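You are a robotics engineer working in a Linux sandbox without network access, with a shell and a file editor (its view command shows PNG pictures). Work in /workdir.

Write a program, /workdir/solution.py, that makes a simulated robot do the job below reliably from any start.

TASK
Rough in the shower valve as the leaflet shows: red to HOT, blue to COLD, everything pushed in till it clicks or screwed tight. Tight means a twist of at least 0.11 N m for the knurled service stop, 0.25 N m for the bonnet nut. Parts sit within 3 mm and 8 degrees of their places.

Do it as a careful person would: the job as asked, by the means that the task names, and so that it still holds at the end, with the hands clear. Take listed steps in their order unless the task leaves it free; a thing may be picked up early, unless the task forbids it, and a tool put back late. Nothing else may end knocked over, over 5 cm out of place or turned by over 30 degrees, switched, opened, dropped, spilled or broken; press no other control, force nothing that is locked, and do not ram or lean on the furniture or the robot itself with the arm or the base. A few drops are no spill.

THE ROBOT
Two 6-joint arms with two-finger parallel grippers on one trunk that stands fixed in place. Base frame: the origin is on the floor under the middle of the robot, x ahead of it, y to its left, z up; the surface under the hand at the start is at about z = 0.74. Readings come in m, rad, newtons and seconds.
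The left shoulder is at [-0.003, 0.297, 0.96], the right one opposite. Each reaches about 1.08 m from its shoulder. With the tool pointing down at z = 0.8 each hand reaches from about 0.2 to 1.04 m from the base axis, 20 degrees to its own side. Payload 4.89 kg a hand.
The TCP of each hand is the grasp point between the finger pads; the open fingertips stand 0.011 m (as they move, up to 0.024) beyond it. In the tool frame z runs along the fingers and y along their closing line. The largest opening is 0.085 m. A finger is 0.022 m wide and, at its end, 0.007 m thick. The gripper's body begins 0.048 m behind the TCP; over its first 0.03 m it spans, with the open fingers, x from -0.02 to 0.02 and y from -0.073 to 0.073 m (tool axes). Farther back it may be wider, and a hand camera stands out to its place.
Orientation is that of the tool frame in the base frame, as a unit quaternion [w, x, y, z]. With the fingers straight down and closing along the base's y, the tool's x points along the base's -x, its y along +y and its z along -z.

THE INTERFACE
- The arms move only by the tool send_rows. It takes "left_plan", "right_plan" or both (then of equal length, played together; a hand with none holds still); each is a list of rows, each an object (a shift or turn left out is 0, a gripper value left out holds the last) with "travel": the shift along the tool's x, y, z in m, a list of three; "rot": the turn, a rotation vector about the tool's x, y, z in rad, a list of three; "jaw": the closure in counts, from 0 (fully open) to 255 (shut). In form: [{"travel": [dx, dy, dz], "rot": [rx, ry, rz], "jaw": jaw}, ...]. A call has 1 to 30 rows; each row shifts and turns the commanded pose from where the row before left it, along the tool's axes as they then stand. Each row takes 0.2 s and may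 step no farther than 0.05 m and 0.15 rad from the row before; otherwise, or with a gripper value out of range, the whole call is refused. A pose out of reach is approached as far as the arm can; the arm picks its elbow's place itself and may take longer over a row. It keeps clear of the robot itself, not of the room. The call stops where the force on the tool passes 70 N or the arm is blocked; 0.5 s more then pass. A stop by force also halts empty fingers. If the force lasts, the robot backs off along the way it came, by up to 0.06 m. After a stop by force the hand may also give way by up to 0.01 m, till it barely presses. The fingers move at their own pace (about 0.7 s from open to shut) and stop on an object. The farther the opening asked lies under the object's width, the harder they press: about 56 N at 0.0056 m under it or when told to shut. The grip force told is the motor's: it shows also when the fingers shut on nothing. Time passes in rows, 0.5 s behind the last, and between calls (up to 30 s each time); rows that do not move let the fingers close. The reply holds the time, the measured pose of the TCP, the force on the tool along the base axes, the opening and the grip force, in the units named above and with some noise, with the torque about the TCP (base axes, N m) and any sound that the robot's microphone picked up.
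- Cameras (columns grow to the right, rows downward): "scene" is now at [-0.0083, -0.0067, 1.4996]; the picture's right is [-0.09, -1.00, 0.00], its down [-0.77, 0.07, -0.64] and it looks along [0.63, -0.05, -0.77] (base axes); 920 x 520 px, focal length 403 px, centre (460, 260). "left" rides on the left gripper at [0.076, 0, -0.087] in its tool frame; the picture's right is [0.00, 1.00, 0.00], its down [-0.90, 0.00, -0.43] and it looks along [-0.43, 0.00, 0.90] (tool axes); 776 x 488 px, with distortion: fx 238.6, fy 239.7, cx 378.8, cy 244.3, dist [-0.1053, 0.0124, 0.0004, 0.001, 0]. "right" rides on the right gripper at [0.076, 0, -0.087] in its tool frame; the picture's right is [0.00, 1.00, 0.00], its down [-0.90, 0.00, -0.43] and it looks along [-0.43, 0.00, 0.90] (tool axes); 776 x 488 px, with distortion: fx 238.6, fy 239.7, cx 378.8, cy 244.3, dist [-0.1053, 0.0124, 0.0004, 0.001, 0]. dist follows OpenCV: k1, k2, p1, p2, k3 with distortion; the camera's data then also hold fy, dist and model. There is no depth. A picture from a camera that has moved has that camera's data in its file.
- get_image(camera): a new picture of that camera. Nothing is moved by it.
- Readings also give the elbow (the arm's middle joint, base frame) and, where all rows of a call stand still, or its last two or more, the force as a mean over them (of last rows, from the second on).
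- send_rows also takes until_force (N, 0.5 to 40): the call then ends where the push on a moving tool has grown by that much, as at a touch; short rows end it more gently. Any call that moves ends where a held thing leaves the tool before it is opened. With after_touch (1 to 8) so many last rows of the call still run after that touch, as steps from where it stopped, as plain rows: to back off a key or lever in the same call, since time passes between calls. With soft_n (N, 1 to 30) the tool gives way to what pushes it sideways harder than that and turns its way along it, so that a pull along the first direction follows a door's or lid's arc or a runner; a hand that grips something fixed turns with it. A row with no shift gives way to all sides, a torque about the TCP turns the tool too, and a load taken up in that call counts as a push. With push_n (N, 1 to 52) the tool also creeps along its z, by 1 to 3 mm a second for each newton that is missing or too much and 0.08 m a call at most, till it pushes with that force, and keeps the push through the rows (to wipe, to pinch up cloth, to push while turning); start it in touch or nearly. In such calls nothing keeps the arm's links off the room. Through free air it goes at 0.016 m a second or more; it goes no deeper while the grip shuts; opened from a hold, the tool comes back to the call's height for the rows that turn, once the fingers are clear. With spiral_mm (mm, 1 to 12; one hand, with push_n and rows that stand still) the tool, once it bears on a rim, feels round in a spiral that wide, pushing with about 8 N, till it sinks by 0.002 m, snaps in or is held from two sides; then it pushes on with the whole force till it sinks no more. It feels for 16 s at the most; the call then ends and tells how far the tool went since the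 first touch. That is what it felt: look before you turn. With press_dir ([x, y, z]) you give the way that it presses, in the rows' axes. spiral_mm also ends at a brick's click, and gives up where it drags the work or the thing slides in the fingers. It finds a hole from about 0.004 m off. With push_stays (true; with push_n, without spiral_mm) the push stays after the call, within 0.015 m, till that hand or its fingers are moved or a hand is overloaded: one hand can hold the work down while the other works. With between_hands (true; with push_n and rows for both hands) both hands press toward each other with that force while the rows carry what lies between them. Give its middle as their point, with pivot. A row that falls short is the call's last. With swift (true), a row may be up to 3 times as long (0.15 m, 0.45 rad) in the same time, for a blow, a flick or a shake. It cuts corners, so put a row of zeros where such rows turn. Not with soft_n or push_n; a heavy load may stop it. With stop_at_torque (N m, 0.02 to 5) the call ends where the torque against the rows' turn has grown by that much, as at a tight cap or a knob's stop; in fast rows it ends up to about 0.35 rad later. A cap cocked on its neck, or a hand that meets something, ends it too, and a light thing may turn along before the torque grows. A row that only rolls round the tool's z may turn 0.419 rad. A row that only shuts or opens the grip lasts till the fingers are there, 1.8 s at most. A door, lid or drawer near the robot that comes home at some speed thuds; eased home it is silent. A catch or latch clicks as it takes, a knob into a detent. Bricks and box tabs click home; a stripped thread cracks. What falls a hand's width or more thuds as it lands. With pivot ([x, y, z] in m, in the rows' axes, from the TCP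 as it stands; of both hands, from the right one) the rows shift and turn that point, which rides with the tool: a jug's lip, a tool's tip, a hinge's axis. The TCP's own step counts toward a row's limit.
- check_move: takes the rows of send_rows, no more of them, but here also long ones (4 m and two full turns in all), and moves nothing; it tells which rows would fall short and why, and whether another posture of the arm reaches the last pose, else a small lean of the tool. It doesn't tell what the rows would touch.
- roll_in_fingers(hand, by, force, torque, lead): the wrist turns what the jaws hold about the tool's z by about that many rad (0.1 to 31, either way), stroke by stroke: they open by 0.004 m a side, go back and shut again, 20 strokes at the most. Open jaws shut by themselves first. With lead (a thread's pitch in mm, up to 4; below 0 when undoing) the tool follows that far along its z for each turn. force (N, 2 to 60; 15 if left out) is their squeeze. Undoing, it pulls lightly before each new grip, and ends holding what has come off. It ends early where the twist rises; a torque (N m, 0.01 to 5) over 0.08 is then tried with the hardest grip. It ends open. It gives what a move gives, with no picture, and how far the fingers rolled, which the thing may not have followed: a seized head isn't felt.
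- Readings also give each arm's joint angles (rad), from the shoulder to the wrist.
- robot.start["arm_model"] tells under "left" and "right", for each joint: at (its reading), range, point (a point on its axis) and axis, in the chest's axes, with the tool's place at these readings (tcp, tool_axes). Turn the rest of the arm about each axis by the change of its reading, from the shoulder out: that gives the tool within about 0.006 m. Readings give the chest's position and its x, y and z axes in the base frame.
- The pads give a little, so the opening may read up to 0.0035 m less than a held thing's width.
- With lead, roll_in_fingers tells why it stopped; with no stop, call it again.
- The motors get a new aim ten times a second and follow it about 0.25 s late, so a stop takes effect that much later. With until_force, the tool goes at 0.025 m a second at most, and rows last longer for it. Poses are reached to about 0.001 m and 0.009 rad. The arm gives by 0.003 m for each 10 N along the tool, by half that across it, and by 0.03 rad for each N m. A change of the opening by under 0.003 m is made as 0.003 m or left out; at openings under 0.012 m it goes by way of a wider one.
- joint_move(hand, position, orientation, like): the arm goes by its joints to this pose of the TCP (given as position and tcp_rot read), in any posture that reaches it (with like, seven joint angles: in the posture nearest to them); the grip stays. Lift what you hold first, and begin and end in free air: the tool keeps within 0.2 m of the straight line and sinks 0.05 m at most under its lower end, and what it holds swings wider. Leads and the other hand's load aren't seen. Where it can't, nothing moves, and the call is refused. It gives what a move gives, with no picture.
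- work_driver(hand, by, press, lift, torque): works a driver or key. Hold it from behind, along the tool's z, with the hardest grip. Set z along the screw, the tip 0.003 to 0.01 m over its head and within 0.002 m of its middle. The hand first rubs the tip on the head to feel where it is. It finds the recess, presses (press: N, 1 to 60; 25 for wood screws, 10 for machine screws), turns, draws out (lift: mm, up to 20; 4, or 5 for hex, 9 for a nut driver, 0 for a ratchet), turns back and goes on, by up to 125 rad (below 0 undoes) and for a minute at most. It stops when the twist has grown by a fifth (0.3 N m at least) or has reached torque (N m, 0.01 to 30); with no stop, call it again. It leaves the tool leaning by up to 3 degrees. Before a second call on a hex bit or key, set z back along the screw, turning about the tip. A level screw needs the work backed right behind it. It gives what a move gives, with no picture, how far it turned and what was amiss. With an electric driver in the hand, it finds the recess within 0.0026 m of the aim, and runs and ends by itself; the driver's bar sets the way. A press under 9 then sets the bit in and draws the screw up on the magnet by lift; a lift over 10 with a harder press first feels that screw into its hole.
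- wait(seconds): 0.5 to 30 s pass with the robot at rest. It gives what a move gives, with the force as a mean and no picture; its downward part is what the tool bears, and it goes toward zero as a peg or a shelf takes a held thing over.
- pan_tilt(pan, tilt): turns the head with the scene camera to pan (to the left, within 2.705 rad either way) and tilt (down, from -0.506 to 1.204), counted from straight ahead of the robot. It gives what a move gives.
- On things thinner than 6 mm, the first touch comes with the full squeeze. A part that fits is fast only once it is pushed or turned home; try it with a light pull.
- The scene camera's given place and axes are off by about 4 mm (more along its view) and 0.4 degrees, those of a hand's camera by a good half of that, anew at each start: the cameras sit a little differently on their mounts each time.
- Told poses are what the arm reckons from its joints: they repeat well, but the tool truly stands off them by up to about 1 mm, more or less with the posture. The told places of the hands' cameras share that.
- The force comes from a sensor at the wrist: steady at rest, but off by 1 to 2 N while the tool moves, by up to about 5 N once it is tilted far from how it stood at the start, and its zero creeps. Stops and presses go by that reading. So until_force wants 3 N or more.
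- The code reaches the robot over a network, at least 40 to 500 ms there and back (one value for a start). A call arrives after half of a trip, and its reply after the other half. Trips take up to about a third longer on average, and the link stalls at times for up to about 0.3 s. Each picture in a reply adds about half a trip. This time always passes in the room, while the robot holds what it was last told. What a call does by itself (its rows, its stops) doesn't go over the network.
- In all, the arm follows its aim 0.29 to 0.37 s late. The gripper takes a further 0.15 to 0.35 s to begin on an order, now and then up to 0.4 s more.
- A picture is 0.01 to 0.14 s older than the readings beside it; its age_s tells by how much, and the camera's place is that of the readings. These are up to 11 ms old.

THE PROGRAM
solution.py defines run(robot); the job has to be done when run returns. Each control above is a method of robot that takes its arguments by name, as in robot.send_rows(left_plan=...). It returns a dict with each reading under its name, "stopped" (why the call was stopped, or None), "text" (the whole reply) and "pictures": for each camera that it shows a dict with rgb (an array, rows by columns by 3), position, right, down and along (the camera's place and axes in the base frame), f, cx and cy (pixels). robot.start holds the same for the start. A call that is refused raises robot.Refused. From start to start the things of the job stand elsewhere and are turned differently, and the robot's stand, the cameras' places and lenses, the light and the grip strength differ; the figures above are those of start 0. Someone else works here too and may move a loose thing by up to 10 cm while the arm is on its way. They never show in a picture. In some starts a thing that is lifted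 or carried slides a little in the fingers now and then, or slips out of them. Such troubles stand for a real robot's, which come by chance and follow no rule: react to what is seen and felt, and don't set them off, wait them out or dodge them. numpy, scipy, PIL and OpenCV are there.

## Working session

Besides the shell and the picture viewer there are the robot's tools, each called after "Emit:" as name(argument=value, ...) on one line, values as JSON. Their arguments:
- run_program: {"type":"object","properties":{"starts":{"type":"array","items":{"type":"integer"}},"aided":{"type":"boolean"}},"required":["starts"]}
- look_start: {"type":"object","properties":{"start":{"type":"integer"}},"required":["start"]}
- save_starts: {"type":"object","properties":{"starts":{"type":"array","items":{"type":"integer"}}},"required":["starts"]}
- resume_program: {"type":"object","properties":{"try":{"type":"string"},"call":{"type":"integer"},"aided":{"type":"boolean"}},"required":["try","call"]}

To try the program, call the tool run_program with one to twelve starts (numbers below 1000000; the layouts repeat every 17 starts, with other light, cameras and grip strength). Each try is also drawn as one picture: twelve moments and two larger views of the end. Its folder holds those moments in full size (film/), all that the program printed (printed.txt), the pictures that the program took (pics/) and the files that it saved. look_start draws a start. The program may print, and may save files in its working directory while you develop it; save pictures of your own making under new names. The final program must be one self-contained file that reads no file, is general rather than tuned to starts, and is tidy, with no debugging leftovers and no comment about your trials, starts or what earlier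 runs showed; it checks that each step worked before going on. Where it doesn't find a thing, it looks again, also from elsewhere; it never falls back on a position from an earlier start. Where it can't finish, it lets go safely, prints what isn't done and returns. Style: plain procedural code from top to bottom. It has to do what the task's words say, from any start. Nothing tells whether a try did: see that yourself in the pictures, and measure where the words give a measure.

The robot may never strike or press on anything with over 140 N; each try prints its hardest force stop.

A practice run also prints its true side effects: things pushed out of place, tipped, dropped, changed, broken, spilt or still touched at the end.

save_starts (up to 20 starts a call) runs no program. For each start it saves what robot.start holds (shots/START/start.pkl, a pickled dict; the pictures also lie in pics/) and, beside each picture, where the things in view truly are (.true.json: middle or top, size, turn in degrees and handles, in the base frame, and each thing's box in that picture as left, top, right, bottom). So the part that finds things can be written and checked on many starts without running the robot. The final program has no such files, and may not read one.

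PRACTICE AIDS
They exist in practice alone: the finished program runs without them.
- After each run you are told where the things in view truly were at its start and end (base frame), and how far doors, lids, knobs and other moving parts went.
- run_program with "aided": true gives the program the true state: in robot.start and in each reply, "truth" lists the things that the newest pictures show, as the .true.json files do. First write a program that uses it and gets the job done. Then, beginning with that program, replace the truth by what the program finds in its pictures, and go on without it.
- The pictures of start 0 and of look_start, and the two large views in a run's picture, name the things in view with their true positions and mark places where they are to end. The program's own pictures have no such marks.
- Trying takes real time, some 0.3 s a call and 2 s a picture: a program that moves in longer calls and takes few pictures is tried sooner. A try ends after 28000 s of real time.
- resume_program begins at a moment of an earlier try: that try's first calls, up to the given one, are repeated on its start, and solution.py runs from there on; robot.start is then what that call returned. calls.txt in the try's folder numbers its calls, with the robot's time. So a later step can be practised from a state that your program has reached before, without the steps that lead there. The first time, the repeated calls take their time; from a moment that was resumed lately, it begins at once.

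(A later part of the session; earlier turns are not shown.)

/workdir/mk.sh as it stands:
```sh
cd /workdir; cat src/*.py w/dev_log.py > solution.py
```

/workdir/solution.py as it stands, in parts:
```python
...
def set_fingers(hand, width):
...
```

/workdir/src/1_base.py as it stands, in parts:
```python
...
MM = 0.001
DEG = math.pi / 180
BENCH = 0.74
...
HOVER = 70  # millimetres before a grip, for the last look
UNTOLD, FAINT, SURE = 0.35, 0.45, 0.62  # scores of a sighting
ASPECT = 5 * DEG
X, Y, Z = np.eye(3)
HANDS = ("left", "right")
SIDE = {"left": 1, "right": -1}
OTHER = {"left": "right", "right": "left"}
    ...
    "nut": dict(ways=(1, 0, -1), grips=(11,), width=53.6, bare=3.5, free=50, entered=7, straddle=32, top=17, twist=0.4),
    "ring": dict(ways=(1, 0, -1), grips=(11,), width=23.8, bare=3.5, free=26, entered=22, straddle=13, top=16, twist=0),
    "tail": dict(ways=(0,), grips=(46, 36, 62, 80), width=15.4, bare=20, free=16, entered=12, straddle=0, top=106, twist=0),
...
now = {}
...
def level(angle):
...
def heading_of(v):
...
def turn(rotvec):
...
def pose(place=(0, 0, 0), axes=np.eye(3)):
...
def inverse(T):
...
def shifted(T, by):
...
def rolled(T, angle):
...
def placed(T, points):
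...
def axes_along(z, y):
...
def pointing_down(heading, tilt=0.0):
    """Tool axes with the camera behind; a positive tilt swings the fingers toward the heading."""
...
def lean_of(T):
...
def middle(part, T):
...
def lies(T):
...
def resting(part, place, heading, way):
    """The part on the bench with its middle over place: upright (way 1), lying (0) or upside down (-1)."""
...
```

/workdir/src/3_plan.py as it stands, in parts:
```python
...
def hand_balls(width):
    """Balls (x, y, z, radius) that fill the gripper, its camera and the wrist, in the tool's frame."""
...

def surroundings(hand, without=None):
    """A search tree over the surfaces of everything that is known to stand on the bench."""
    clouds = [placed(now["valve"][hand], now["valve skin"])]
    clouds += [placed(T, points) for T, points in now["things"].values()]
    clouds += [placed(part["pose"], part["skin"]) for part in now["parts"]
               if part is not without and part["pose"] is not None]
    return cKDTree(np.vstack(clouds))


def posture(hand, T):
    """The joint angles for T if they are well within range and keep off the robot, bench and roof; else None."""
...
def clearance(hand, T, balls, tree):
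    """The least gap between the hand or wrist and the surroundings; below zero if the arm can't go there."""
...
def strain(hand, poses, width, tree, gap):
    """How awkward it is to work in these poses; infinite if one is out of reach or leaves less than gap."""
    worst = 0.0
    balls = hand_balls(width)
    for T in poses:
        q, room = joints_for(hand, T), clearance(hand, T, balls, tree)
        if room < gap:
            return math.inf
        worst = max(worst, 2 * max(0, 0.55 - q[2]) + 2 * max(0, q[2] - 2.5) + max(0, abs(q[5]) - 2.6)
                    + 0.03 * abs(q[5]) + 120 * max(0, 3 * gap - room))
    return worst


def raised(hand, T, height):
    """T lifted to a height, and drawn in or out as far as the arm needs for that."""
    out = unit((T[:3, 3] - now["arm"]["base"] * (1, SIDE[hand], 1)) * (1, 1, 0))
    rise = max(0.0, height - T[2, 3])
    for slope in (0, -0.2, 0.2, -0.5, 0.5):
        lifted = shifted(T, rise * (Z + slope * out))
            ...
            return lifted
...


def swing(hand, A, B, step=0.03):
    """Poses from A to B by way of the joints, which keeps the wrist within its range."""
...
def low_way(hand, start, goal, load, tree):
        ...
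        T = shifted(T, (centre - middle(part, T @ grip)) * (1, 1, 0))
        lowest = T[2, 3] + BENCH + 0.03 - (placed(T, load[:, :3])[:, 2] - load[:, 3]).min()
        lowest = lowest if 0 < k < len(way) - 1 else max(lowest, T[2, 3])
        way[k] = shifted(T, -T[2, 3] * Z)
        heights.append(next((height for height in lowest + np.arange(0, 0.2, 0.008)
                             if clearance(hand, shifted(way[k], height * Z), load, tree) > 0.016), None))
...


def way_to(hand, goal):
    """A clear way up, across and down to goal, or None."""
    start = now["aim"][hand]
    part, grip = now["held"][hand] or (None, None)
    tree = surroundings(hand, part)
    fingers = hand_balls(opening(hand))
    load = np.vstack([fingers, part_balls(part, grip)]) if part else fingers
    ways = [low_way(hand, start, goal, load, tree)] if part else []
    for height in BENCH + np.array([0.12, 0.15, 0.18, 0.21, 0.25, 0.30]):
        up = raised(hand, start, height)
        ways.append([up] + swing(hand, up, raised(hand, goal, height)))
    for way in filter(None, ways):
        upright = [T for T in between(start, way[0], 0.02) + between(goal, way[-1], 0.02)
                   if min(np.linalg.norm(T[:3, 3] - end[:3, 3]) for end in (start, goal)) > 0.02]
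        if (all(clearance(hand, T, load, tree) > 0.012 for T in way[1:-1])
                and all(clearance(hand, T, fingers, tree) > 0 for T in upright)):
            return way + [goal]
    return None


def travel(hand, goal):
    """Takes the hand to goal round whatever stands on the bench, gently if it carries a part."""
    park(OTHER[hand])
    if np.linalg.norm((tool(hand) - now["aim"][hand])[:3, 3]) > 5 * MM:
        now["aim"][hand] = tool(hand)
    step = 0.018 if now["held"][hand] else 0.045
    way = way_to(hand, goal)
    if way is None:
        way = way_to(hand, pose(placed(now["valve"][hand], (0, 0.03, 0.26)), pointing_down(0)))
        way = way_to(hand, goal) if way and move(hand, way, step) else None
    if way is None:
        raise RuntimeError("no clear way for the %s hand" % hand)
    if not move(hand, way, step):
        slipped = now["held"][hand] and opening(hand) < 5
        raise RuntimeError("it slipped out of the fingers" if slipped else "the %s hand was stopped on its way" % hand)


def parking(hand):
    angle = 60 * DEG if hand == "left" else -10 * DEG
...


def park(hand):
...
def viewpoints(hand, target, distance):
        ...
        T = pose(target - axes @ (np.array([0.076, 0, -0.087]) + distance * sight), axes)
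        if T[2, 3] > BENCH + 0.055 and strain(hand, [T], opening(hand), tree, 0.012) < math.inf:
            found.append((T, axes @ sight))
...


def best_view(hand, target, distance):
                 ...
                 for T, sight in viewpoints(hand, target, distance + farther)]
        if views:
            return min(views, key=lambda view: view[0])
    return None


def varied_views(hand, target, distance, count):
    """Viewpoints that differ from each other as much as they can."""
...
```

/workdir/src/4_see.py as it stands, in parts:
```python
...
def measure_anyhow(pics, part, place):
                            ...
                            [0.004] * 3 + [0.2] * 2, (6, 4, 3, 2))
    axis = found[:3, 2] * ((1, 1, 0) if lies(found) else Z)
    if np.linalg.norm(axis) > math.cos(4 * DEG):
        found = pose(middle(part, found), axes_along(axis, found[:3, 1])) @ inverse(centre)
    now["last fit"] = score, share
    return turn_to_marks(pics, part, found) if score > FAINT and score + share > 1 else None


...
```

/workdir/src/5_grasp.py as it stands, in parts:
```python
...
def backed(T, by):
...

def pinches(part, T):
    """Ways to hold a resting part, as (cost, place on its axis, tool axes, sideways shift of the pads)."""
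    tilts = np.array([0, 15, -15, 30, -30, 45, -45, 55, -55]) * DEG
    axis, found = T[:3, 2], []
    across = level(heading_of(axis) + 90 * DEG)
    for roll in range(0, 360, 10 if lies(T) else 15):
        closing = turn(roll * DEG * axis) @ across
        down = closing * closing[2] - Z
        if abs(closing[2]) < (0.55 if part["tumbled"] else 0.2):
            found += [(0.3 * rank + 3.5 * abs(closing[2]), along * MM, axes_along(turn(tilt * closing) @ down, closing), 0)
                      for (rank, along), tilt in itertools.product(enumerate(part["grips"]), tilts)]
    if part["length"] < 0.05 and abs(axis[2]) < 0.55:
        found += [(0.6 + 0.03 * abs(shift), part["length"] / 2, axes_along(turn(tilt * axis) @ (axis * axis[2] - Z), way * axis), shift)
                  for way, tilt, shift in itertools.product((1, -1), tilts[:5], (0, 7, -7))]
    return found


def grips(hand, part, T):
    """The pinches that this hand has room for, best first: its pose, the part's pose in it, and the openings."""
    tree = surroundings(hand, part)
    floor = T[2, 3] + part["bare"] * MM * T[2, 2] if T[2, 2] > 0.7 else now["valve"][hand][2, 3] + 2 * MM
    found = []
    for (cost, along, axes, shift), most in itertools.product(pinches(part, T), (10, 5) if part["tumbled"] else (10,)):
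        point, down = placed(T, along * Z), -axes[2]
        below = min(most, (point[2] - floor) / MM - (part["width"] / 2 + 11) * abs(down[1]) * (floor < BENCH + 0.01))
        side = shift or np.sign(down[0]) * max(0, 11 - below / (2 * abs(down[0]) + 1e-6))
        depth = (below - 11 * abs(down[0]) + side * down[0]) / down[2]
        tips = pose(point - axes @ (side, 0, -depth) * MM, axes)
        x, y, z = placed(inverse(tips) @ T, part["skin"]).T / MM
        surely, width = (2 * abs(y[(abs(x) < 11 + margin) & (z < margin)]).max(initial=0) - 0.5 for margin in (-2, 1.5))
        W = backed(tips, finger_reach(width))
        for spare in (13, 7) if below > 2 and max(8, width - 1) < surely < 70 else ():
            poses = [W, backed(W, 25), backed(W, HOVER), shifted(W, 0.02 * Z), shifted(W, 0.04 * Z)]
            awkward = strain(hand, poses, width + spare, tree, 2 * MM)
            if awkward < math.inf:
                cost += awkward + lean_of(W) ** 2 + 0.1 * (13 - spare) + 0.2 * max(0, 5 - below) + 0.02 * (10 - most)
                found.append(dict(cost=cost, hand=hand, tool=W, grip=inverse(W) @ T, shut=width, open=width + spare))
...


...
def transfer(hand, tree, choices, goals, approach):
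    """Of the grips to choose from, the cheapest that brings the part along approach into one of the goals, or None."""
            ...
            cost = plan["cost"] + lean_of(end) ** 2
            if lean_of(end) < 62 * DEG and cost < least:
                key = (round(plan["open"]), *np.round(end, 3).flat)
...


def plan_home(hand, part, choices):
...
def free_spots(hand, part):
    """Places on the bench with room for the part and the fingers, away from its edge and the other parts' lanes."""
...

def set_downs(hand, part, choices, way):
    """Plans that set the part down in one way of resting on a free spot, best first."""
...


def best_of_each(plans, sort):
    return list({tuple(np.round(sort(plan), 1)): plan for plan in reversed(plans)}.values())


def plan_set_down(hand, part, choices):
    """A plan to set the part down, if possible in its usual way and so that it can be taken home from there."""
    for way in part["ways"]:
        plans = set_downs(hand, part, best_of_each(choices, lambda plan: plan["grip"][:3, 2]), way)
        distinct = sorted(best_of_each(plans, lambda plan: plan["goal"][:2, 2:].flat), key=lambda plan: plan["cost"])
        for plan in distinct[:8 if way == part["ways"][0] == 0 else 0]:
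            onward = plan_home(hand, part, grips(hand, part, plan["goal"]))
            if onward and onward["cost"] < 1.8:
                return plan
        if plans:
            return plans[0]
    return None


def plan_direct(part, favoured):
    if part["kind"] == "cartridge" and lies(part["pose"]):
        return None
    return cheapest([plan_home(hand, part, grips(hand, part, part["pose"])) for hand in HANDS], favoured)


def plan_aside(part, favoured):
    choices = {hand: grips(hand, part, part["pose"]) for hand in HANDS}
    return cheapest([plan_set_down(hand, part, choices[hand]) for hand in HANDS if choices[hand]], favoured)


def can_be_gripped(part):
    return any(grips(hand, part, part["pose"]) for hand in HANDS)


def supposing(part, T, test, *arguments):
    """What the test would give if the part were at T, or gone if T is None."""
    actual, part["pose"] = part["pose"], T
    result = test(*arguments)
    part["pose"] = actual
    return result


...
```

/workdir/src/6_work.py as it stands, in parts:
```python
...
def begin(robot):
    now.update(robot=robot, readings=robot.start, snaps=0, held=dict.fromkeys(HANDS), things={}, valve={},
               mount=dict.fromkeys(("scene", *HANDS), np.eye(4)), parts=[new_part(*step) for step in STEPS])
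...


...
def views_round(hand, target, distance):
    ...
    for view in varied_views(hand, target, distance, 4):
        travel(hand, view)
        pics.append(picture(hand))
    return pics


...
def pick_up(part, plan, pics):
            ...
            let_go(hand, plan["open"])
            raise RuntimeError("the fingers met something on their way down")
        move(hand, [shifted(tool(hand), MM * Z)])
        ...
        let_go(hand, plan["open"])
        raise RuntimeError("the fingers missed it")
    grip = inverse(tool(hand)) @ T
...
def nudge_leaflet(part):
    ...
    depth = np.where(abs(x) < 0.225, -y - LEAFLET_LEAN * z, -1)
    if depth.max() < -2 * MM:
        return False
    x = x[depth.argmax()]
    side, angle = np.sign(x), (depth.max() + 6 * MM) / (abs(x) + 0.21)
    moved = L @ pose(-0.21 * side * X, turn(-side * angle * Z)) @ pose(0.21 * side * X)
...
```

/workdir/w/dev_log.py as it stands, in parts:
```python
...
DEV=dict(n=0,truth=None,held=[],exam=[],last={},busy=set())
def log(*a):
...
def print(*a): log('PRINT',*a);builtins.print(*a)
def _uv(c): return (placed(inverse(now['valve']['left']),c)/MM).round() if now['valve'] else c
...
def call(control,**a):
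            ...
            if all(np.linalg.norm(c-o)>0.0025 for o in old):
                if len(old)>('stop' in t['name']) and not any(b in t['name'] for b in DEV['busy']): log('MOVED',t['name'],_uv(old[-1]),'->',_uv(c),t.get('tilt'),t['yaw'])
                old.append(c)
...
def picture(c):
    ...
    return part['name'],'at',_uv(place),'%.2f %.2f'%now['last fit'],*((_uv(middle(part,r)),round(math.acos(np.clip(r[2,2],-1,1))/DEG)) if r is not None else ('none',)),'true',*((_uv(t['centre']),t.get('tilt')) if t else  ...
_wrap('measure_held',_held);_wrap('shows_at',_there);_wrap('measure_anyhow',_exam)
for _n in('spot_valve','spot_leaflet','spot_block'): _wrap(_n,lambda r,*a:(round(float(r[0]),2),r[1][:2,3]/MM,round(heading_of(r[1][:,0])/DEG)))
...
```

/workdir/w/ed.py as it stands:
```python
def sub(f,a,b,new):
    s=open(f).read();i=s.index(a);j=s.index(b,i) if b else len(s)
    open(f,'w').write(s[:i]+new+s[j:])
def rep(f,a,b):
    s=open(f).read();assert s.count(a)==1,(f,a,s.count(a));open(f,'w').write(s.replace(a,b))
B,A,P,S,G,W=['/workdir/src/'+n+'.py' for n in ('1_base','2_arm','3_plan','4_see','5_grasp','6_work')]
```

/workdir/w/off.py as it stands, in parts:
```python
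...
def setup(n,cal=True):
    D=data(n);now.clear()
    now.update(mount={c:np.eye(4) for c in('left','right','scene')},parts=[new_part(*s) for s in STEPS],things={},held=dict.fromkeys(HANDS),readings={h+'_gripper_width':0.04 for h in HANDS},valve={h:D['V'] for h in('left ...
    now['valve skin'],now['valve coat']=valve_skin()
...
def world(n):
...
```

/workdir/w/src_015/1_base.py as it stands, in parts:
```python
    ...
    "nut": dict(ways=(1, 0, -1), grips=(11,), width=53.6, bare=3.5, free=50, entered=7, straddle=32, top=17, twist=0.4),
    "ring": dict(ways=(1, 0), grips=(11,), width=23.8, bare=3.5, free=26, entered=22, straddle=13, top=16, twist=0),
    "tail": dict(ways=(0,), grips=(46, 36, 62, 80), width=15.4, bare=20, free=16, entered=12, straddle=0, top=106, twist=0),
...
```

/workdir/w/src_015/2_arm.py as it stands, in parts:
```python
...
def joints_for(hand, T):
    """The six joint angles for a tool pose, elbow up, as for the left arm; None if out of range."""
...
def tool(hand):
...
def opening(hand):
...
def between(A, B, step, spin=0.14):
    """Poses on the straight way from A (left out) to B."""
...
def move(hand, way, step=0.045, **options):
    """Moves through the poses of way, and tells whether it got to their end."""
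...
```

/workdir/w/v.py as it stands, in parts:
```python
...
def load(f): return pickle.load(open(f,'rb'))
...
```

```bash
cd /workdir/w; cat > t20.py <<'E'
from off import *
import off,json
rng=np.random.default_rng(1)
for n in (17,20,27):
  D,pics=world(n);V=now['valve']['left'];tot=bad=0
  for k in range(14):
    pl=placed(V,(-0.371,0.038,0.01)) if k<2 else placed(V,(rng.uniform(-.42,.42),rng.uniform(-.2,.17),0.01))
    pl=pl+rng.normal(size=3)*0.002
    for h in HANDS:
      now['readings'][h+'_gripper_width']=0.033
      now['aim'][h]=W=pose(placed(V, (0, 0.03, 0.26)), pointing_down(0))
      if posture(h,W) is None: now['aim'][h]=W=parking(h)
      tree=surroundings(h);b=hand_balls(33)
      for g in varied_views(h,pl,0.17,4):
        tot+=1
        if way_to(h,g) is None:
            bad+=1
            print(n,h,placed(inverse(V),g[:3,3]),round(lean_of(g)/DEG),joints_for(h,g))
            f=lambda way,m:''.join('#' if posture(h,T) is None else 'x' if clearance(h,T,b,tree)<m else '.' for T in way)
            for z in (0.12,0.25):
                up=raised(h,W,BENCH+z);way=[up]+swing(h,up,raised(h,g,BENCH+z))
                print('   ',f(way,0.012),f(between(way[-1],g,0.02),0))
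  print(n,bad,tot)
E
timeout 550 python t20.py
```

```text
17 0 112
20 0 108
27 left [-0.33 -0.07  0.07] 20 [0.78 1.24 0.51 1.85 1.23 1.84]
    .............# #..
    .........#### ########..
27 1 112
```

```bash
cd /workdir && python - <<'E'
exec(open('w/ed.py').read())
rep(P,"for slope in (0, -0.2, 0.2, -0.5, 0.5):","for slope in (0, -0.2, 0.2, -0.5, 0.5, -1, -2):")
rep(P,'''def way_to(hand, goal):
    """A clear way up, across and down to goal, or None."""
    start = now["aim"][hand]
''','''def way_between(hand, start, goal):
    """A clear way up, across and down, or None."""
''')
sub(P,"def travel(","def parking",'''def way_to(hand, goal):
    """A clear way to goal, if need be by a detour; or None."""
    way = way_between(hand, now["aim"][hand], goal)
    for via in (pose(placed(now["valve"][hand], (0, 0.03, 0.26)), pointing_down(0)), parking(hand)):
        if way is None:
            first, second = way_between(hand, now["aim"][hand], via), way_between(hand, via, goal)
            way = first and second and first + second
    return way


def setback(T, text):
    """Notes that working from a pose went wrong, so that the next plan prefers another."""
    now["setbacks"].append(T)
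    return RuntimeError(text)


def setbacks_at(T):
    return sum((abs(T - earlier) < (0.1, 0.1, 0.1, 0.006)).all() for earlier in now["setbacks"])


def travel(hand, goal):
    """Takes the hand to goal round whatever stands on the bench, gently if it carries a part."""
    park(OTHER[hand])
    if np.linalg.norm((tool(hand) - now["aim"][hand])[:3, 3]) > 5 * MM:
        now["aim"][hand] = tool(hand)
    way = way_to(hand, goal)
    if way is None:
        raise setback(goal, "there is no clear way for the %s hand" % hand)
    if not move(hand, way, 0.018 if now["held"][hand] else 0.045):
        if now["held"][hand] and opening(hand) < 5:
            raise RuntimeError("it slipped out of the fingers")
        raise setback(goal, "the %s hand was stopped on its way" % hand)


''')
rep(P,'''+ 0.03 * abs(q[5]) + 120 * max(0, 3 * gap - room))''','''+ 0.03 * abs(q[5]) + 120 * max(0, 3 * gap - room) + setbacks_at(T))''')
rep(P,'''if T[2, 3] > BENCH + 0.055 and strain(''','''if T[2, 3] > BENCH + 0.055 and not setbacks_at(T) and strain(''')
rep(P,'''        if views:
            return min(views, key=lambda view: view[0])
''','''        for view in sorted(views, key=lambda view: view[0])[:4]:
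            if way_to(hand, view[1]):
                return view
''')
rep(W,'''        travel(hand, view)
        pics.append(picture(hand))
''','''        if way_to(hand, view):
            travel(hand, view)
            pics.append(picture(hand))
''')
rep(W,"snaps=0, held=dict.fromkeys(HANDS), things={}, valve={},","snaps=0, setbacks=[], held=dict.fromkeys(HANDS), things={}, valve={},")
rep(W,'''raise RuntimeError("the fingers met something on their way down")''','''raise setback(backed(W, HOVER), "the fingers met something on their way down")''')
rep(W,'''raise RuntimeError("the fingers missed it")''','''raise setback(backed(W, HOVER), "the fingers missed it")''')
rep(W,'''(depth.max() + 6 * MM) / (abs(x) + 0.21)''','''(0.75 * depth.max() + 4 * MM) / (abs(x) + 0.21)''')
rep(W,'''if depth.max() < -2 * MM:''','''if depth.max() < -MM:''')
rep('w/dev_log.py',"if len(old)>('stop' in t['name']) and","if len(old)>('stop' in t['name']) and _uv(c)[0]<520 and")
E
sed -i 's/now.update(mount=/now.update(setbacks=[],mount=/' w/off.py; grep -n "measure_held" runs/019*/log.txt | awk '{print}' | sed 's/runs.019_start//;s/.log.txt:[0-9]*://;s/measure_held//' | cut -c1-110 | head -45
```

```text
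17#60  mid [-0.6 -0.1  0.6] rot -1.1 0.56 true [-0.   0.3  0.6] 3
24#98  mid [ 0.1 -0.1  1.1] rot 0.9 0.55 true [-0.5 -0.8  0.5] 0
24#132  mid [-0.4 -0.   0.6] rot -1.9 0.58 true [ 0.2 -0.1  0.3] 0
24#172  mid [-0.4 -0.1  0.9] rot -1.3 0.52 true [-0.3  0.2  0.2] 0
24#222  mid [-0.1  0.1  0.3] rot -0.4 0.66 true [ 0.4 -0.6 -0.5] 0
24#252  mid [-0.2  0.1  0.4] rot 0.1 0.74 true [-0.3 -0.9 -0.3] 0
24#293  mid [ 0.7  0.2 -0.9] rot 0.6 0.77 true [ 0.3 -0.  -1. ] 90
24#330  mid [-0.5 -0.1  0.1] rot 0.7 0.73 true [ 0.  -0.9 -0.2] 90
24#351  mid [ 0.4 -0.  -0.3] rot 0.2 0.59 true [-0.4 -0.5 -0.6] 90
24#376  mid [ 0.2 -0.   0.4] rot 0.2 0.85 true [-0.2  0.1  0.2] 90
24#398  mid [-0.1  0.1  0.1] rot 0.5 0.81 true [ 0.1  0.3 -0.9] 90
24#420  mid [0.2 0.2 0.2] rot 0.2 0.81 true [-0.4  0.6 -0.5] 90
24#443  mid [ 0.3 -0.1  0.2] rot -1.4 0.83 true [-0.2  0.  -0.3] 0
26#64  mid [ 0.   0.1 -0.3] rot -0.6 0.69 true [-0.9  0.3 -0.1] 0
26#99  mid [-0.5  0.1  0.5] rot -2.1 0.63 true [ 0.  -0.4 -0.1] 0
26#133  mid [-0.1 -0.3  0.6] rot -1.2 0.64 true [1.5 0.8 0.3] 0
26#182  mid [ 0.2 -0.2  0.6] rot -0.1 0.77 true [0.1 0.2 0.3] 1
26#216  mid [ 0.  -0.2  0.6] rot -0.4 0.63 true [0.  0.4 0.5] 0
26#238  mid [0.8 0.3 0.3] rot 1.1 0.84 true [0.  1.  0.3] 90
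26#277  mid [-0.7  0.3  0.7] rot 0.3 0.73 true [-1.   0.8  0.2] 90
26#299  mid [ 0.   0.1 -0.2] rot 0.1 0.69 true [-0.7  0.8 -0.1] 90
26#320  mid [0.2 0.1 0.1] rot 0.7 0.88 true [-0.   0.6  0.7] 90
26#340  mid [-0.1  0.2  0.5] rot 0.5 0.83 true [0.5 1.  0.8] 90
26#364  mid [ 0.6 -0.2  0.1] rot 0.3 0.79 true [ 0.8 -0.7  0. ] 90
26#387  mid [ 0.2 -0.1 -0.3] rot -0.8 0.83 true [ 0.8  0.6 -0.4] 0
27#77  mid [-0.1  0.  -0.2] rot -0.9 0.49 true [-1.1 -0.2  0.2] 1
27#112  mid [0.3 0.1 0.9] rot 0.5 0.53 true [ 0.3 -0.5 -0.1] 1
27#143  mid [0.2 0.2 0.5] rot -1.4 0.57 true [-1.6  1.4  0. ] 0
27#199  mid [-0.5 -0.   0.5] rot 0.6 0.78 true [-0.4 -0.5 -0.6] 0
27#232  mid [-0.1  0.1  0.5] rot 0.1 0.71 true [-0.2 -0.7  0. ] 0
27#255  mid [0.  0.6 0.1] rot 0.9 0.87 true [ 0.8  0.3 -0.5] 90
27#294  mid [-1.1  0.5  0.4] rot 0.7 0.71 true [ 0.8 -0.   0.2] 90
27#314  mid [-0.2  0.4 -0.4] rot -0.8 0.58 true [ 0.8  0.3 -0.8] 90
27#337  mid [0.1 0.5 0.4] rot 0.7 0.81 true [ 1.4 -0.5 -0.2] 90
27#358  mid [-0.5 -0.1  1. ] rot 1.2 0.72 true [-0.7 -0.5 -0.1] 90
27#398  mid [-0.1 -0.4  0.8] rot 0.7 0.79 true [ 0.1 -0.5  0.7] 90
27#427  mid [ 0.2 -0.   0.9] rot -1.3 0.85 true [ 0.2 -1.  -0.1] 0
27#441  mid [ 0.3  0.1 -4.6] rot -0.7 0.84 true [ 0.3 -1.2 -5.6] 1
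27#443  mid [ 0.6 -0.  -0.3] rot -0.7 0.83 true [ 0.2 -1.2 -1. ] 2
```

```bash
cd /workdir/w; cat > t21.py <<'E'
from off import *
import off
n=int(sys.argv[1]);rng=np.random.default_rng(n)
cases=[(0,-1),(2,0),(3,-1),(3,0),(4,0),(4,-1),(7,1),(7,-1),(9,-1),(11,-1),(11,0.42)]
for i,way in cases:
    D,pics=world(n);V=now['valve']['left'];t=time.time()
    for p in now['parts'][:i]: p.update(pose=V@p['home'],on_valve=True,done=True)
    part=now['parts'][i];spot=free_spots('left',part)[1];h=rng.uniform(0,6.28)
    part['pose']=resting(part,spot,h,round(way));part['tumbled']=True
    if way==0.42:
        T=pose(spot,axes_along(level(h)*0.9-0.43*Z,Z));T[2,3]+=BENCH-placed(T,part['skin'])[:,2].min();part['pose']=T
    o=[]
    for k in range(5):
        pl=plan_direct(part,'left') or plan_aside(part,'left')
        if not pl: o.append('NONE');break
        end=pl['goal']@inverse(pl['grip'])
        o.append('%s %.1f w%d %d/%d %s|'%(pl['hand'][0],pl['cost'],pl['shut'],round(lean_of(pl['tool'])/DEG),round(lean_of(end)/DEG),'HOME' if pl['home'] else round(pl['goal'][2,2])))
        if pl['home']: break
        part.update(pose=pl['goal'],tumbled=round(pl['goal'][2,2])!=part['ways'][0])
    print(part['kind'],way,*o,round(time.time()-t),flush=True)
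E
(timeout 550 python t21.py 18 > o1 &  timeout 550 python t21.py 20 > o2; wait; cat o1 o2)
```

```text
stop -1 l 2.4 w21 15/15 -1| l 2.3 w21 0/0 -1| l 2.3 w21 0/0 -1| l 2.3 w21 0/0 -1| l 2.3 w21 0/0 -1| 86
cartridge 0 r 2.0 w35 31/60 1| l 0.0 w23 0/0 HOME| 3
nut -1 l 3.5 w53 45/45 0| r 1.6 w53 30/60 HOME| 6
nut 0 l 2.2 w53 15/15 0| r 1.3 w53 45/45 HOME| 6
ring 0 l 1.4 w23 30/60 HOME| 2
ring -1 l 4.4 w23 0/0 -1| l 4.4 w23 0/0 -1| l 4.4 w23 0/0 -1| l 4.4 w23 0/0 -1| l 4.4 w23 0/0 -1| 38
cap 1 l 1.3 w24 45/46 HOME| 7
cap -1 l 1.4 w24 45/45 HOME| 10
plug -1 l 2.0 w23 0/0 -1| l 2.0 w23 0/0 -1| l 2.0 w23 0/0 -1| l 2.0 w23 0/0 -1| l 2.0 w23 0/0 -1| 90
guard -1 NONE 0
guard 0.42 l 2.1 w37 55/61 HOME| 0
stop -1 l 2.3 w21 0/0 -1| l 2.3 w21 0/0 -1| l 2.3 w21 0/0 -1| l 2.3 w21 0/0 -1| l 2.3 w21 0/0 -1| 60
cartridge 0 l 1.4 w35 30/60 1| l 0.0 w23 0/0 HOME| 2
nut -1 l 3.5 w53 45/45 0| l 1.4 w53 30/60 HOME| 7
nut 0 l 1.4 w53 30/60 HOME| 2
ring 0 l 1.4 w23 30/60 HOME| 2
ring -1 l 4.4 w23 0/0 -1| l 4.4 w23 0/0 -1| l 4.4 w23 0/0 -1| l 4.4 w23 0/0 -1| l 4.4 w23 0/0 -1| 25
cap 1 l 1.3 w24 45/45 HOME| 6
cap -1 l 1.4 w24 45/45 HOME| 9
plug -1 l 2.0 w23 0/0 -1| l 2.0 w23 0/0 -1| l 2.0 w23 0/0 -1| l 2.0 w23 0/0 -1| l 2.0 w23 0/0 -1| 68
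guard -1 NONE 0
guard 0.42 l 2.1 w37 15/11 0| l 1.2 w37 45/45 HOME| 3
```

```bash
cd /workdir && python - <<'E'
exec(open('w/ed.py').read())
sub(G,"def pinches","        tips = pose(",'''def pinches(part, T):
    """Ways to hold a resting part, as (cost, place on its axis, tool axes, sideways shift of the pads).

    With a shift of None, tilted pads take it by their lower corner.
    """
    tilts = np.array([0, 15, -15, 30, -30, 45, -45, 55, -55]) * DEG
    axis, found = T[:3, 2], []
    across = level(heading_of(axis) + 90 * DEG)
    shifts = (None, 0) if part["tumbled"] else (None,)
    for roll in range(0, 360, 10 if lies(T) else 15):
        closing = turn(roll * DEG * axis) @ across
        down = closing * closing[2] - Z
        if abs(closing[2]) < (0.55 if part["tumbled"] else 0.2):
            found += [(0.3 * rank + 3.5 * abs(closing[2]) + 0.3 * (shift == 0), along * MM,
                       axes_along(turn(tilt * closing) @ down, closing), shift)
                      for (rank, along), tilt, shift in itertools.product(enumerate(part["grips"]), tilts, shifts)]
    if part["length"] < 0.05 and abs(axis[2]) < 0.55:
        down = axis * axis[2] - Z
        found += [(0.6 + 0.03 * abs(shift), part["length"] / 2, axes_along(turn(tilt * axis) @ down, way * axis), shift)
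                  for way, tilt, shift in itertools.product((1, -1), tilts[:5], (0, 7, -7))]
    return found


def grips(hand, part, T):
    """The pinches that this hand has room for, best first: its pose, the part's pose in it, and the openings."""
    tree = surroundings(hand, part)
    floor = T[2, 3] + part["bare"] * MM * T[2, 2] if T[2, 2] > 0.7 else now["valve"][hand][2, 3] + 2 * MM
    found = []
    for cost, along, axes, side in pinches(part, T):
        point, down = placed(T, along * Z), -axes[2]
        below = min(10, (point[2] - floor) / MM - (part["width"] / 2 + 11) * abs(down[1]) * (floor < BENCH + 0.01))
        if side is None:
            side = np.sign(down[0]) * max(0, 11 - below / (2 * abs(down[0]) + 1e-6))
        depth = (below - 11 * abs(down[0]) + side * down[0]) / down[2]
''')
rep(G," + 0.02 * (10 - most)","")
rep(B,'"ring": dict(ways=(1, 0, -1)','"ring": dict(ways=(1, 0)')
rep(S,'''    axis = found[:3, 2] * ((1, 1, 0) if lies(found) else Z)
    if np.linalg.norm(axis) > math.cos(4 * DEG):
        found = pose(middle(part, found), axes_along(axis, found[:3, 1])) @ inverse(centre)
''','''    axis = found[:3, 2] * (-1 if part["kind"] == "ring" and found[2, 2] < 0 else 1)
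    square = axis * ((1, 1, 0) if lies(found) else Z)
    axis = square if np.linalg.norm(square) > math.cos(4 * DEG) else axis
    found = pose(middle(part, found), axes_along(axis, found[:3, 1])) @ inverse(centre)
''')
E
cd w; sed -i 's/,(4,-1)//;s/,(11,-1)//' t21.py; (timeout 550 python t21.py 18 > o1 &  timeout 550 python t21.py 20 > o2; wait; cat o1 o2)
```

```text
stop -1 l 2.4 w21 15/15 -1| l 2.3 w21 0/0 -1| l 2.3 w21 0/0 -1| l 2.3 w21 0/0 -1| l 2.3 w21 0/0 -1| 86
cartridge 0 r 2.0 w35 31/60 1| l 0.0 w23 0/0 HOME| 2
nut -1 l 3.5 w53 45/45 0| r 1.6 w53 30/60 HOME| 6
nut 0 l 2.2 w53 15/15 0| r 1.3 w53 45/45 HOME| 6
ring 0 l 1.4 w23 30/60 HOME| 2
cap 1 l 1.4 w24 45/49 HOME| 7
cap -1 l 1.4 w24 45/45 HOME| 9
plug -1 l 2.0 w23 0/0 -1| l 2.0 w23 0/0 -1| l 2.0 w23 0/0 -1| l 2.0 w23 0/0 -1| l 2.0 w23 0/0 -1| 90
guard 0.42 l 2.1 w37 15/11 0| l 1.3 w37 45/45 HOME| 3
stop -1 l 2.3 w21 0/0 -1| l 2.3 w21 0/0 -1| l 2.3 w21 0/0 -1| l 2.3 w21 0/0 -1| l 2.3 w21 0/0 -1| 61
cartridge 0 l 1.4 w35 30/60 1| l 0.0 w23 0/0 HOME| 3
nut -1 l 3.5 w53 45/45 0| l 1.4 w53 30/60 HOME| 7
nut 0 l 1.4 w53 30/60 HOME| 2
ring 0 l 1.4 w23 30/60 HOME| 1
cap 1 l 1.3 w24 45/45 HOME| 6
cap -1 l 1.4 w24 45/46 HOME| 8
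plug -1 l 2.0 w23 0/0 -1| l 2.0 w23 0/0 -1| l 2.0 w23 0/0 -1| l 2.0 w23 0/0 -1| l 2.0 w23 0/0 -1| 65
guard 0.42 l 3.7 w37 57/62 HOME| 1
```

```bash
cd /workdir/w; cat > t22.py <<'E'
from off import *
D,pics=world(18);V=now['valve']['left']
part=now['parts'][0];spot=free_spots('left',part)[1]
part['pose']=resting(part,spot,0,-1);part['tumbled']=True
ch=grips('left',part,part['pose']);print(len(ch))
b=hand_balls(34)
for c in best_of_each(ch,lambda p:np.append(p['grip'][:3,2],p['grip'][:3,3]*50)):
    lows=[]
    for roll in (0,180):
        goal=rolled(resting(part,spot,0,0),roll*DEG-heading_of(c['grip'][1]));e=goal@inverse(c['grip'])
        lows.append((round(lean_of(e)/DEG),round(((placed(e,b[:,:3])[:,2]-b[:,3]).min()-BENCH)/MM,1)))
    print(round(c['cost'],2),c['grip'][:3,2],c['grip'][:3,3]/MM,round(c['shut']),lows)
E
python t22.py
```

```text
297
1.57 [-0.82  0.    0.57] [-4.9   0.   14.96] 11 [(35, np.float64(-3.2)), (145, np.float64(-269.8))]
1.88 [-0.82 -0.    0.57] [ 0.    0.   21.95] 11 [(35, np.float64(5.3)), (145, np.float64(-278.4))]
1.54 [ 0.71 -0.    0.71] [ 0.    0.   20.54] 11 [(135, np.float64(-246.3)), (45, np.float64(3.0))]
1.57 [-0.71 -0.    0.71] [ 0.    0.   20.54] 11 [(45, np.float64(3.0)), (135, np.float64(-246.3))]
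1.27 [-0.71 -0.    0.71] [14.14  0.   10.23] 21 [(45, np.float64(5.7)), (135, np.float64(-249.0))]
1.47 [-0.71 -0.    0.71] [17.32  0.   13.41] 21 [(45, np.float64(10.2)), (135, np.float64(-253.5))]
1.27 [-0.71 -0.    0.71] [-3.93  0.   16.61] 11 [(45, np.float64(-2.6)), (135, np.float64(-240.8))]
1.23 [-0.5   0.    0.87] [ 0.    0.   18.48] 11 [(60, np.float64(-32.4)), (120, np.float64(-188.2))]
0.97 [-0.71 -0.    0.71] [8.09 0.   4.18] 21 [(45, np.float64(-2.9)), (135, np.float64(-240.5))]
1.13 [-0.5   0.    0.87] [12.25  0.    5.51] 21 [(60, np.float64(-28.3)), (120, np.float64(-192.4))]
0.67 [0.26 0.   0.97] [ 0.    0.   16.28] 11 [(105, np.float64(-128.3)), (75, np.float64(-0.9))]
0.73 [-0.26  0.    0.97] [-0.   -0.   16.27] 11 [(75, np.float64(-69.2)), (105, np.float64(-121.7))]
1.09 [0.5  0.   0.87] [-12.25   0.     5.51] 21 [(120, np.float64(-192.4)), (60, np.float64(4.5))]
1.24 [ 0.71 -0.    0.71] [ 3.93 -0.   16.61] 11 [(135, np.float64(-240.8)), (45, np.float64(-2.6))]
1.18 [0.5  0.   0.87] [ 0.   -0.   18.49] 11 [(120, np.float64(-188.2)), (60, np.float64(0.4))]
0.88 [ 0.5  -0.    0.87] [-10.     0.     4.22] 21 [(120, np.float64(-189.8)), (60, np.float64(1.9))]
0.93 [-0.5   0.    0.87] [-1.    0.   17.91] 11 [(60, np.float64(-33.6)), (120, np.float64(-187.1))]
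0.93 [-0.5   0.    0.87] [10.    0.    4.21] 21 [(60, np.float64(-30.9)), (120, np.float64(-189.8))]
0.42 [-0.26  0.    0.97] [ 5.18  0.   -0.35] 21 [(75, np.float64(-68.5)), (105, np.float64(-122.4))]
0.37 [0.26 0.   0.97] [-5.18 -0.   -0.35] 21 [(105, np.float64(-129.0)), (75, np.float64(-0.2))]
0.83 [-0.5   0.    0.87] [3.75 0.   0.61] 21 [(60, np.float64(-38.1)), (120, np.float64(-182.6))]
0.88 [0.5  0.   0.87] [ 1.    0.   17.91] 11 [(120, np.float64(-187.1)), (60, np.float64(-0.8))]
0.63 [-0.5   0.    0.87] [6.   0.   1.91] 21 [(60, np.float64(-35.5)), (120, np.float64(-185.1))]
0.63 [-0.26  0.    0.97] [ 0.17  0.   -1.69] 21 [(75, np.float64(-73.6)), (105, np.float64(-117.2))]
0.57 [0.26 0.   0.97] [-0.17  0.   -1.69] 21 [(105, np.float64(-123.8)), (75, np.float64(-5.4))]
0.78 [ 0.5  -0.    0.87] [-3.75  0.    0.61] 21 [(120, np.float64(-182.6)), (60, np.float64(-5.3))]
0.58 [ 0.5  -0.    0.87] [-6.   -0.    1.91] 21 [(120, np.float64(-185.1)), (60, np.float64(-2.7))]
```

```bash
cd /workdir && python - <<'E'
exec(open('w/ed.py').read())
sub(G,"def set_downs","def plan_direct",'''def best_of_each(plans, sort):
    """The cheapest plan of each sort, cheapest first."""
    best = {}
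    for plan in sorted(plans, key=lambda plan: plan["cost"]):
        best.setdefault(tuple(np.round(sort(plan), 1)), plan)
    return list(best.values())


def set_downs(hand, part, choices, way):
    """Plans that set the part down on a free spot in one way of resting, best first."""
    options = []
    for choice in choices:
        for roll in range(0, 360, 360 if way else 15 if abs(choice["grip"][1, 2]) > 0.7 else 180):
            roll = roll * DEG - heading_of(choice["grip"][1])
            end = rolled(resting(part, (0, 0), 0, way), roll) @ inverse(choice["grip"])
            if lean_of(end) < MOST_LEAN and lowest(end, hand_balls(choice["shut"])) > BENCH + 1.5 * MM:
                options.append(dict(cost=choice["cost"] + lean_of(end) ** 2, choice=choice, roll=roll))
    options = best_of_each(options, lambda option: option["choice"]["grip"][:3, 2])[:3]
    tree, plans = surroundings(hand, part), []
    for (rank, spot), heading, option in itertools.product(enumerate(free_spots(hand, part)), range(0, 360, 60), options):
        goal = shifted(resting(part, spot, heading * DEG, way), (now["valve"][hand][2, 3] - BENCH) * Z)
        plan = transfer(hand, tree, [option["choice"]], [rolled(goal, option["roll"])], 0.03 * Z)
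        if plan:
            plans.append(dict(plan, home=False, cost=plan["cost"] + 0.15 * rank))
    return best_of_each(plans, lambda plan: plan["goal"][:2, 2:].flat)


def plan_set_down(hand, part, choices):
    """A plan to set the part down, if possible in its usual way and so that it can be taken home from there."""
    for rank, way in enumerate(part["ways"]):
        plans = [dict(plan, cost=plan["cost"] + 3 * rank) for plan in set_downs(hand, part, choices, way)]
        for plan in plans[:0 if way else 8]:
            onward = plan_home(hand, part, grips(hand, part, plan["goal"]))
            if onward and onward["cost"] < 1.8:
                return plan
        if plans:
            return plans[0]
    return None


''')
rep(G,"if lean_of(end) < 62 * DEG and","if lean_of(end) < MOST_LEAN and")
rep(B,"ASPECT = 5 * DEG\n","ASPECT = 5 * DEG\nMOST_LEAN = 62 * DEG\n")
rep(P,'''def surroundings(''','''def lowest(T, balls):
    return (placed(T, balls[:, :3])[:, 2] - balls[:, 3]).min()


def surroundings(''')
rep(P,'''        lowest = T[2, 3] + BENCH + 0.03 - (placed(T, load[:, :3])[:, 2] - load[:, 3]).min()
        lowest = lowest if 0 < k < len(way) - 1 else max(lowest, T[2, 3])
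''','''        least = T[2, 3] + BENCH + 0.03 - lowest(T, load)
        least = least if 0 < k < len(way) - 1 else max(least, T[2, 3])
''')
rep(P,"for height in lowest + np","for height in least + np")
E
cd w; (timeout 550 python t21.py 18 > o1 &  timeout 550 python t21.py 20 > o2; wait; cat o1 o2)
```

```text
stop -1 l 2.3 w21 45/45 0| l 1.4 w21 30/60 HOME| 26
cartridge 0 r 2.0 w35 31/60 1| l 0.0 w23 0/0 HOME| 6
nut -1 l 4.9 w53 45/45 0| l 1.6 w53 30/60 HOME| 14
nut 0 l 3.3 w53 15/15 0| l 1.4 w53 30/60 HOME| 13
ring 0 l 1.4 w23 30/60 HOME| 2
cap 1 l 1.4 w24 45/49 HOME| 6
cap -1 l 1.4 w24 45/45 HOME| 10
plug -1 l 1.6 w23 45/45 0| l 0.2 w23 0/13 HOME| 23
guard 0.42 l 3.1 w37 15/11 0| l 1.3 w37 45/45 HOME| 4
stop -1 l 1.9 w21 45/45 0| l 1.5 w21 30/60 HOME| 21
cartridge 0 l 1.4 w35 30/60 1| l 0.0 w23 0/0 HOME| 2
nut -1 l 4.5 w53 45/45 0| l 1.4 w53 30/60 HOME| 9
nut 0 l 1.4 w53 30/60 HOME| 2
ring 0 l 1.4 w23 30/60 HOME| 2
cap 1 l 1.3 w24 45/45 HOME| 6
cap -1 l 1.4 w24 45/46 HOME| 9
plug -1 l 1.6 w23 45/45 0| l 0.3 w23 15/16 HOME| 23
guard 0.42 l 3.7 w37 57/62 HOME| 1
```

```bash
cd /workdir && cat > w/dev_inject.py <<'E'

DEV['dropped']=set()
_move=move
def move(hand,way,step=0.045,**o):
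    h=now['held'][hand]
    if h and traceback.extract_stack()[-2].name=='travel' and h[0]['name'] not in DEV['dropped'] and len(way)>5:
        DEV['dropped'].add(h[0]['name'])
        rng=np.random.default_rng(int(now['readings']['time_s']*10))
        k=int(rng.uniform(0.15,0.95)*len(way))+1
        _move(hand,way[:k],step)
        log('INJECT drop',h[0]['name'],_uv(middle(h[0],tool(hand)@h[1])))
        set_fingers(hand,opening(hand)+8);set_fingers(hand,0)
        return False
    return _move(hand,way,step,**o)
_do=do_step
def do_step(part):
    try: _do(part)
    except RuntimeError as e:
        log('FAILED',part['name'],e)
E
cat src/*.py w/dev_log.py w/dev_inject.py > solution.py; python -c "import solution"
```

```text
(no output)
```

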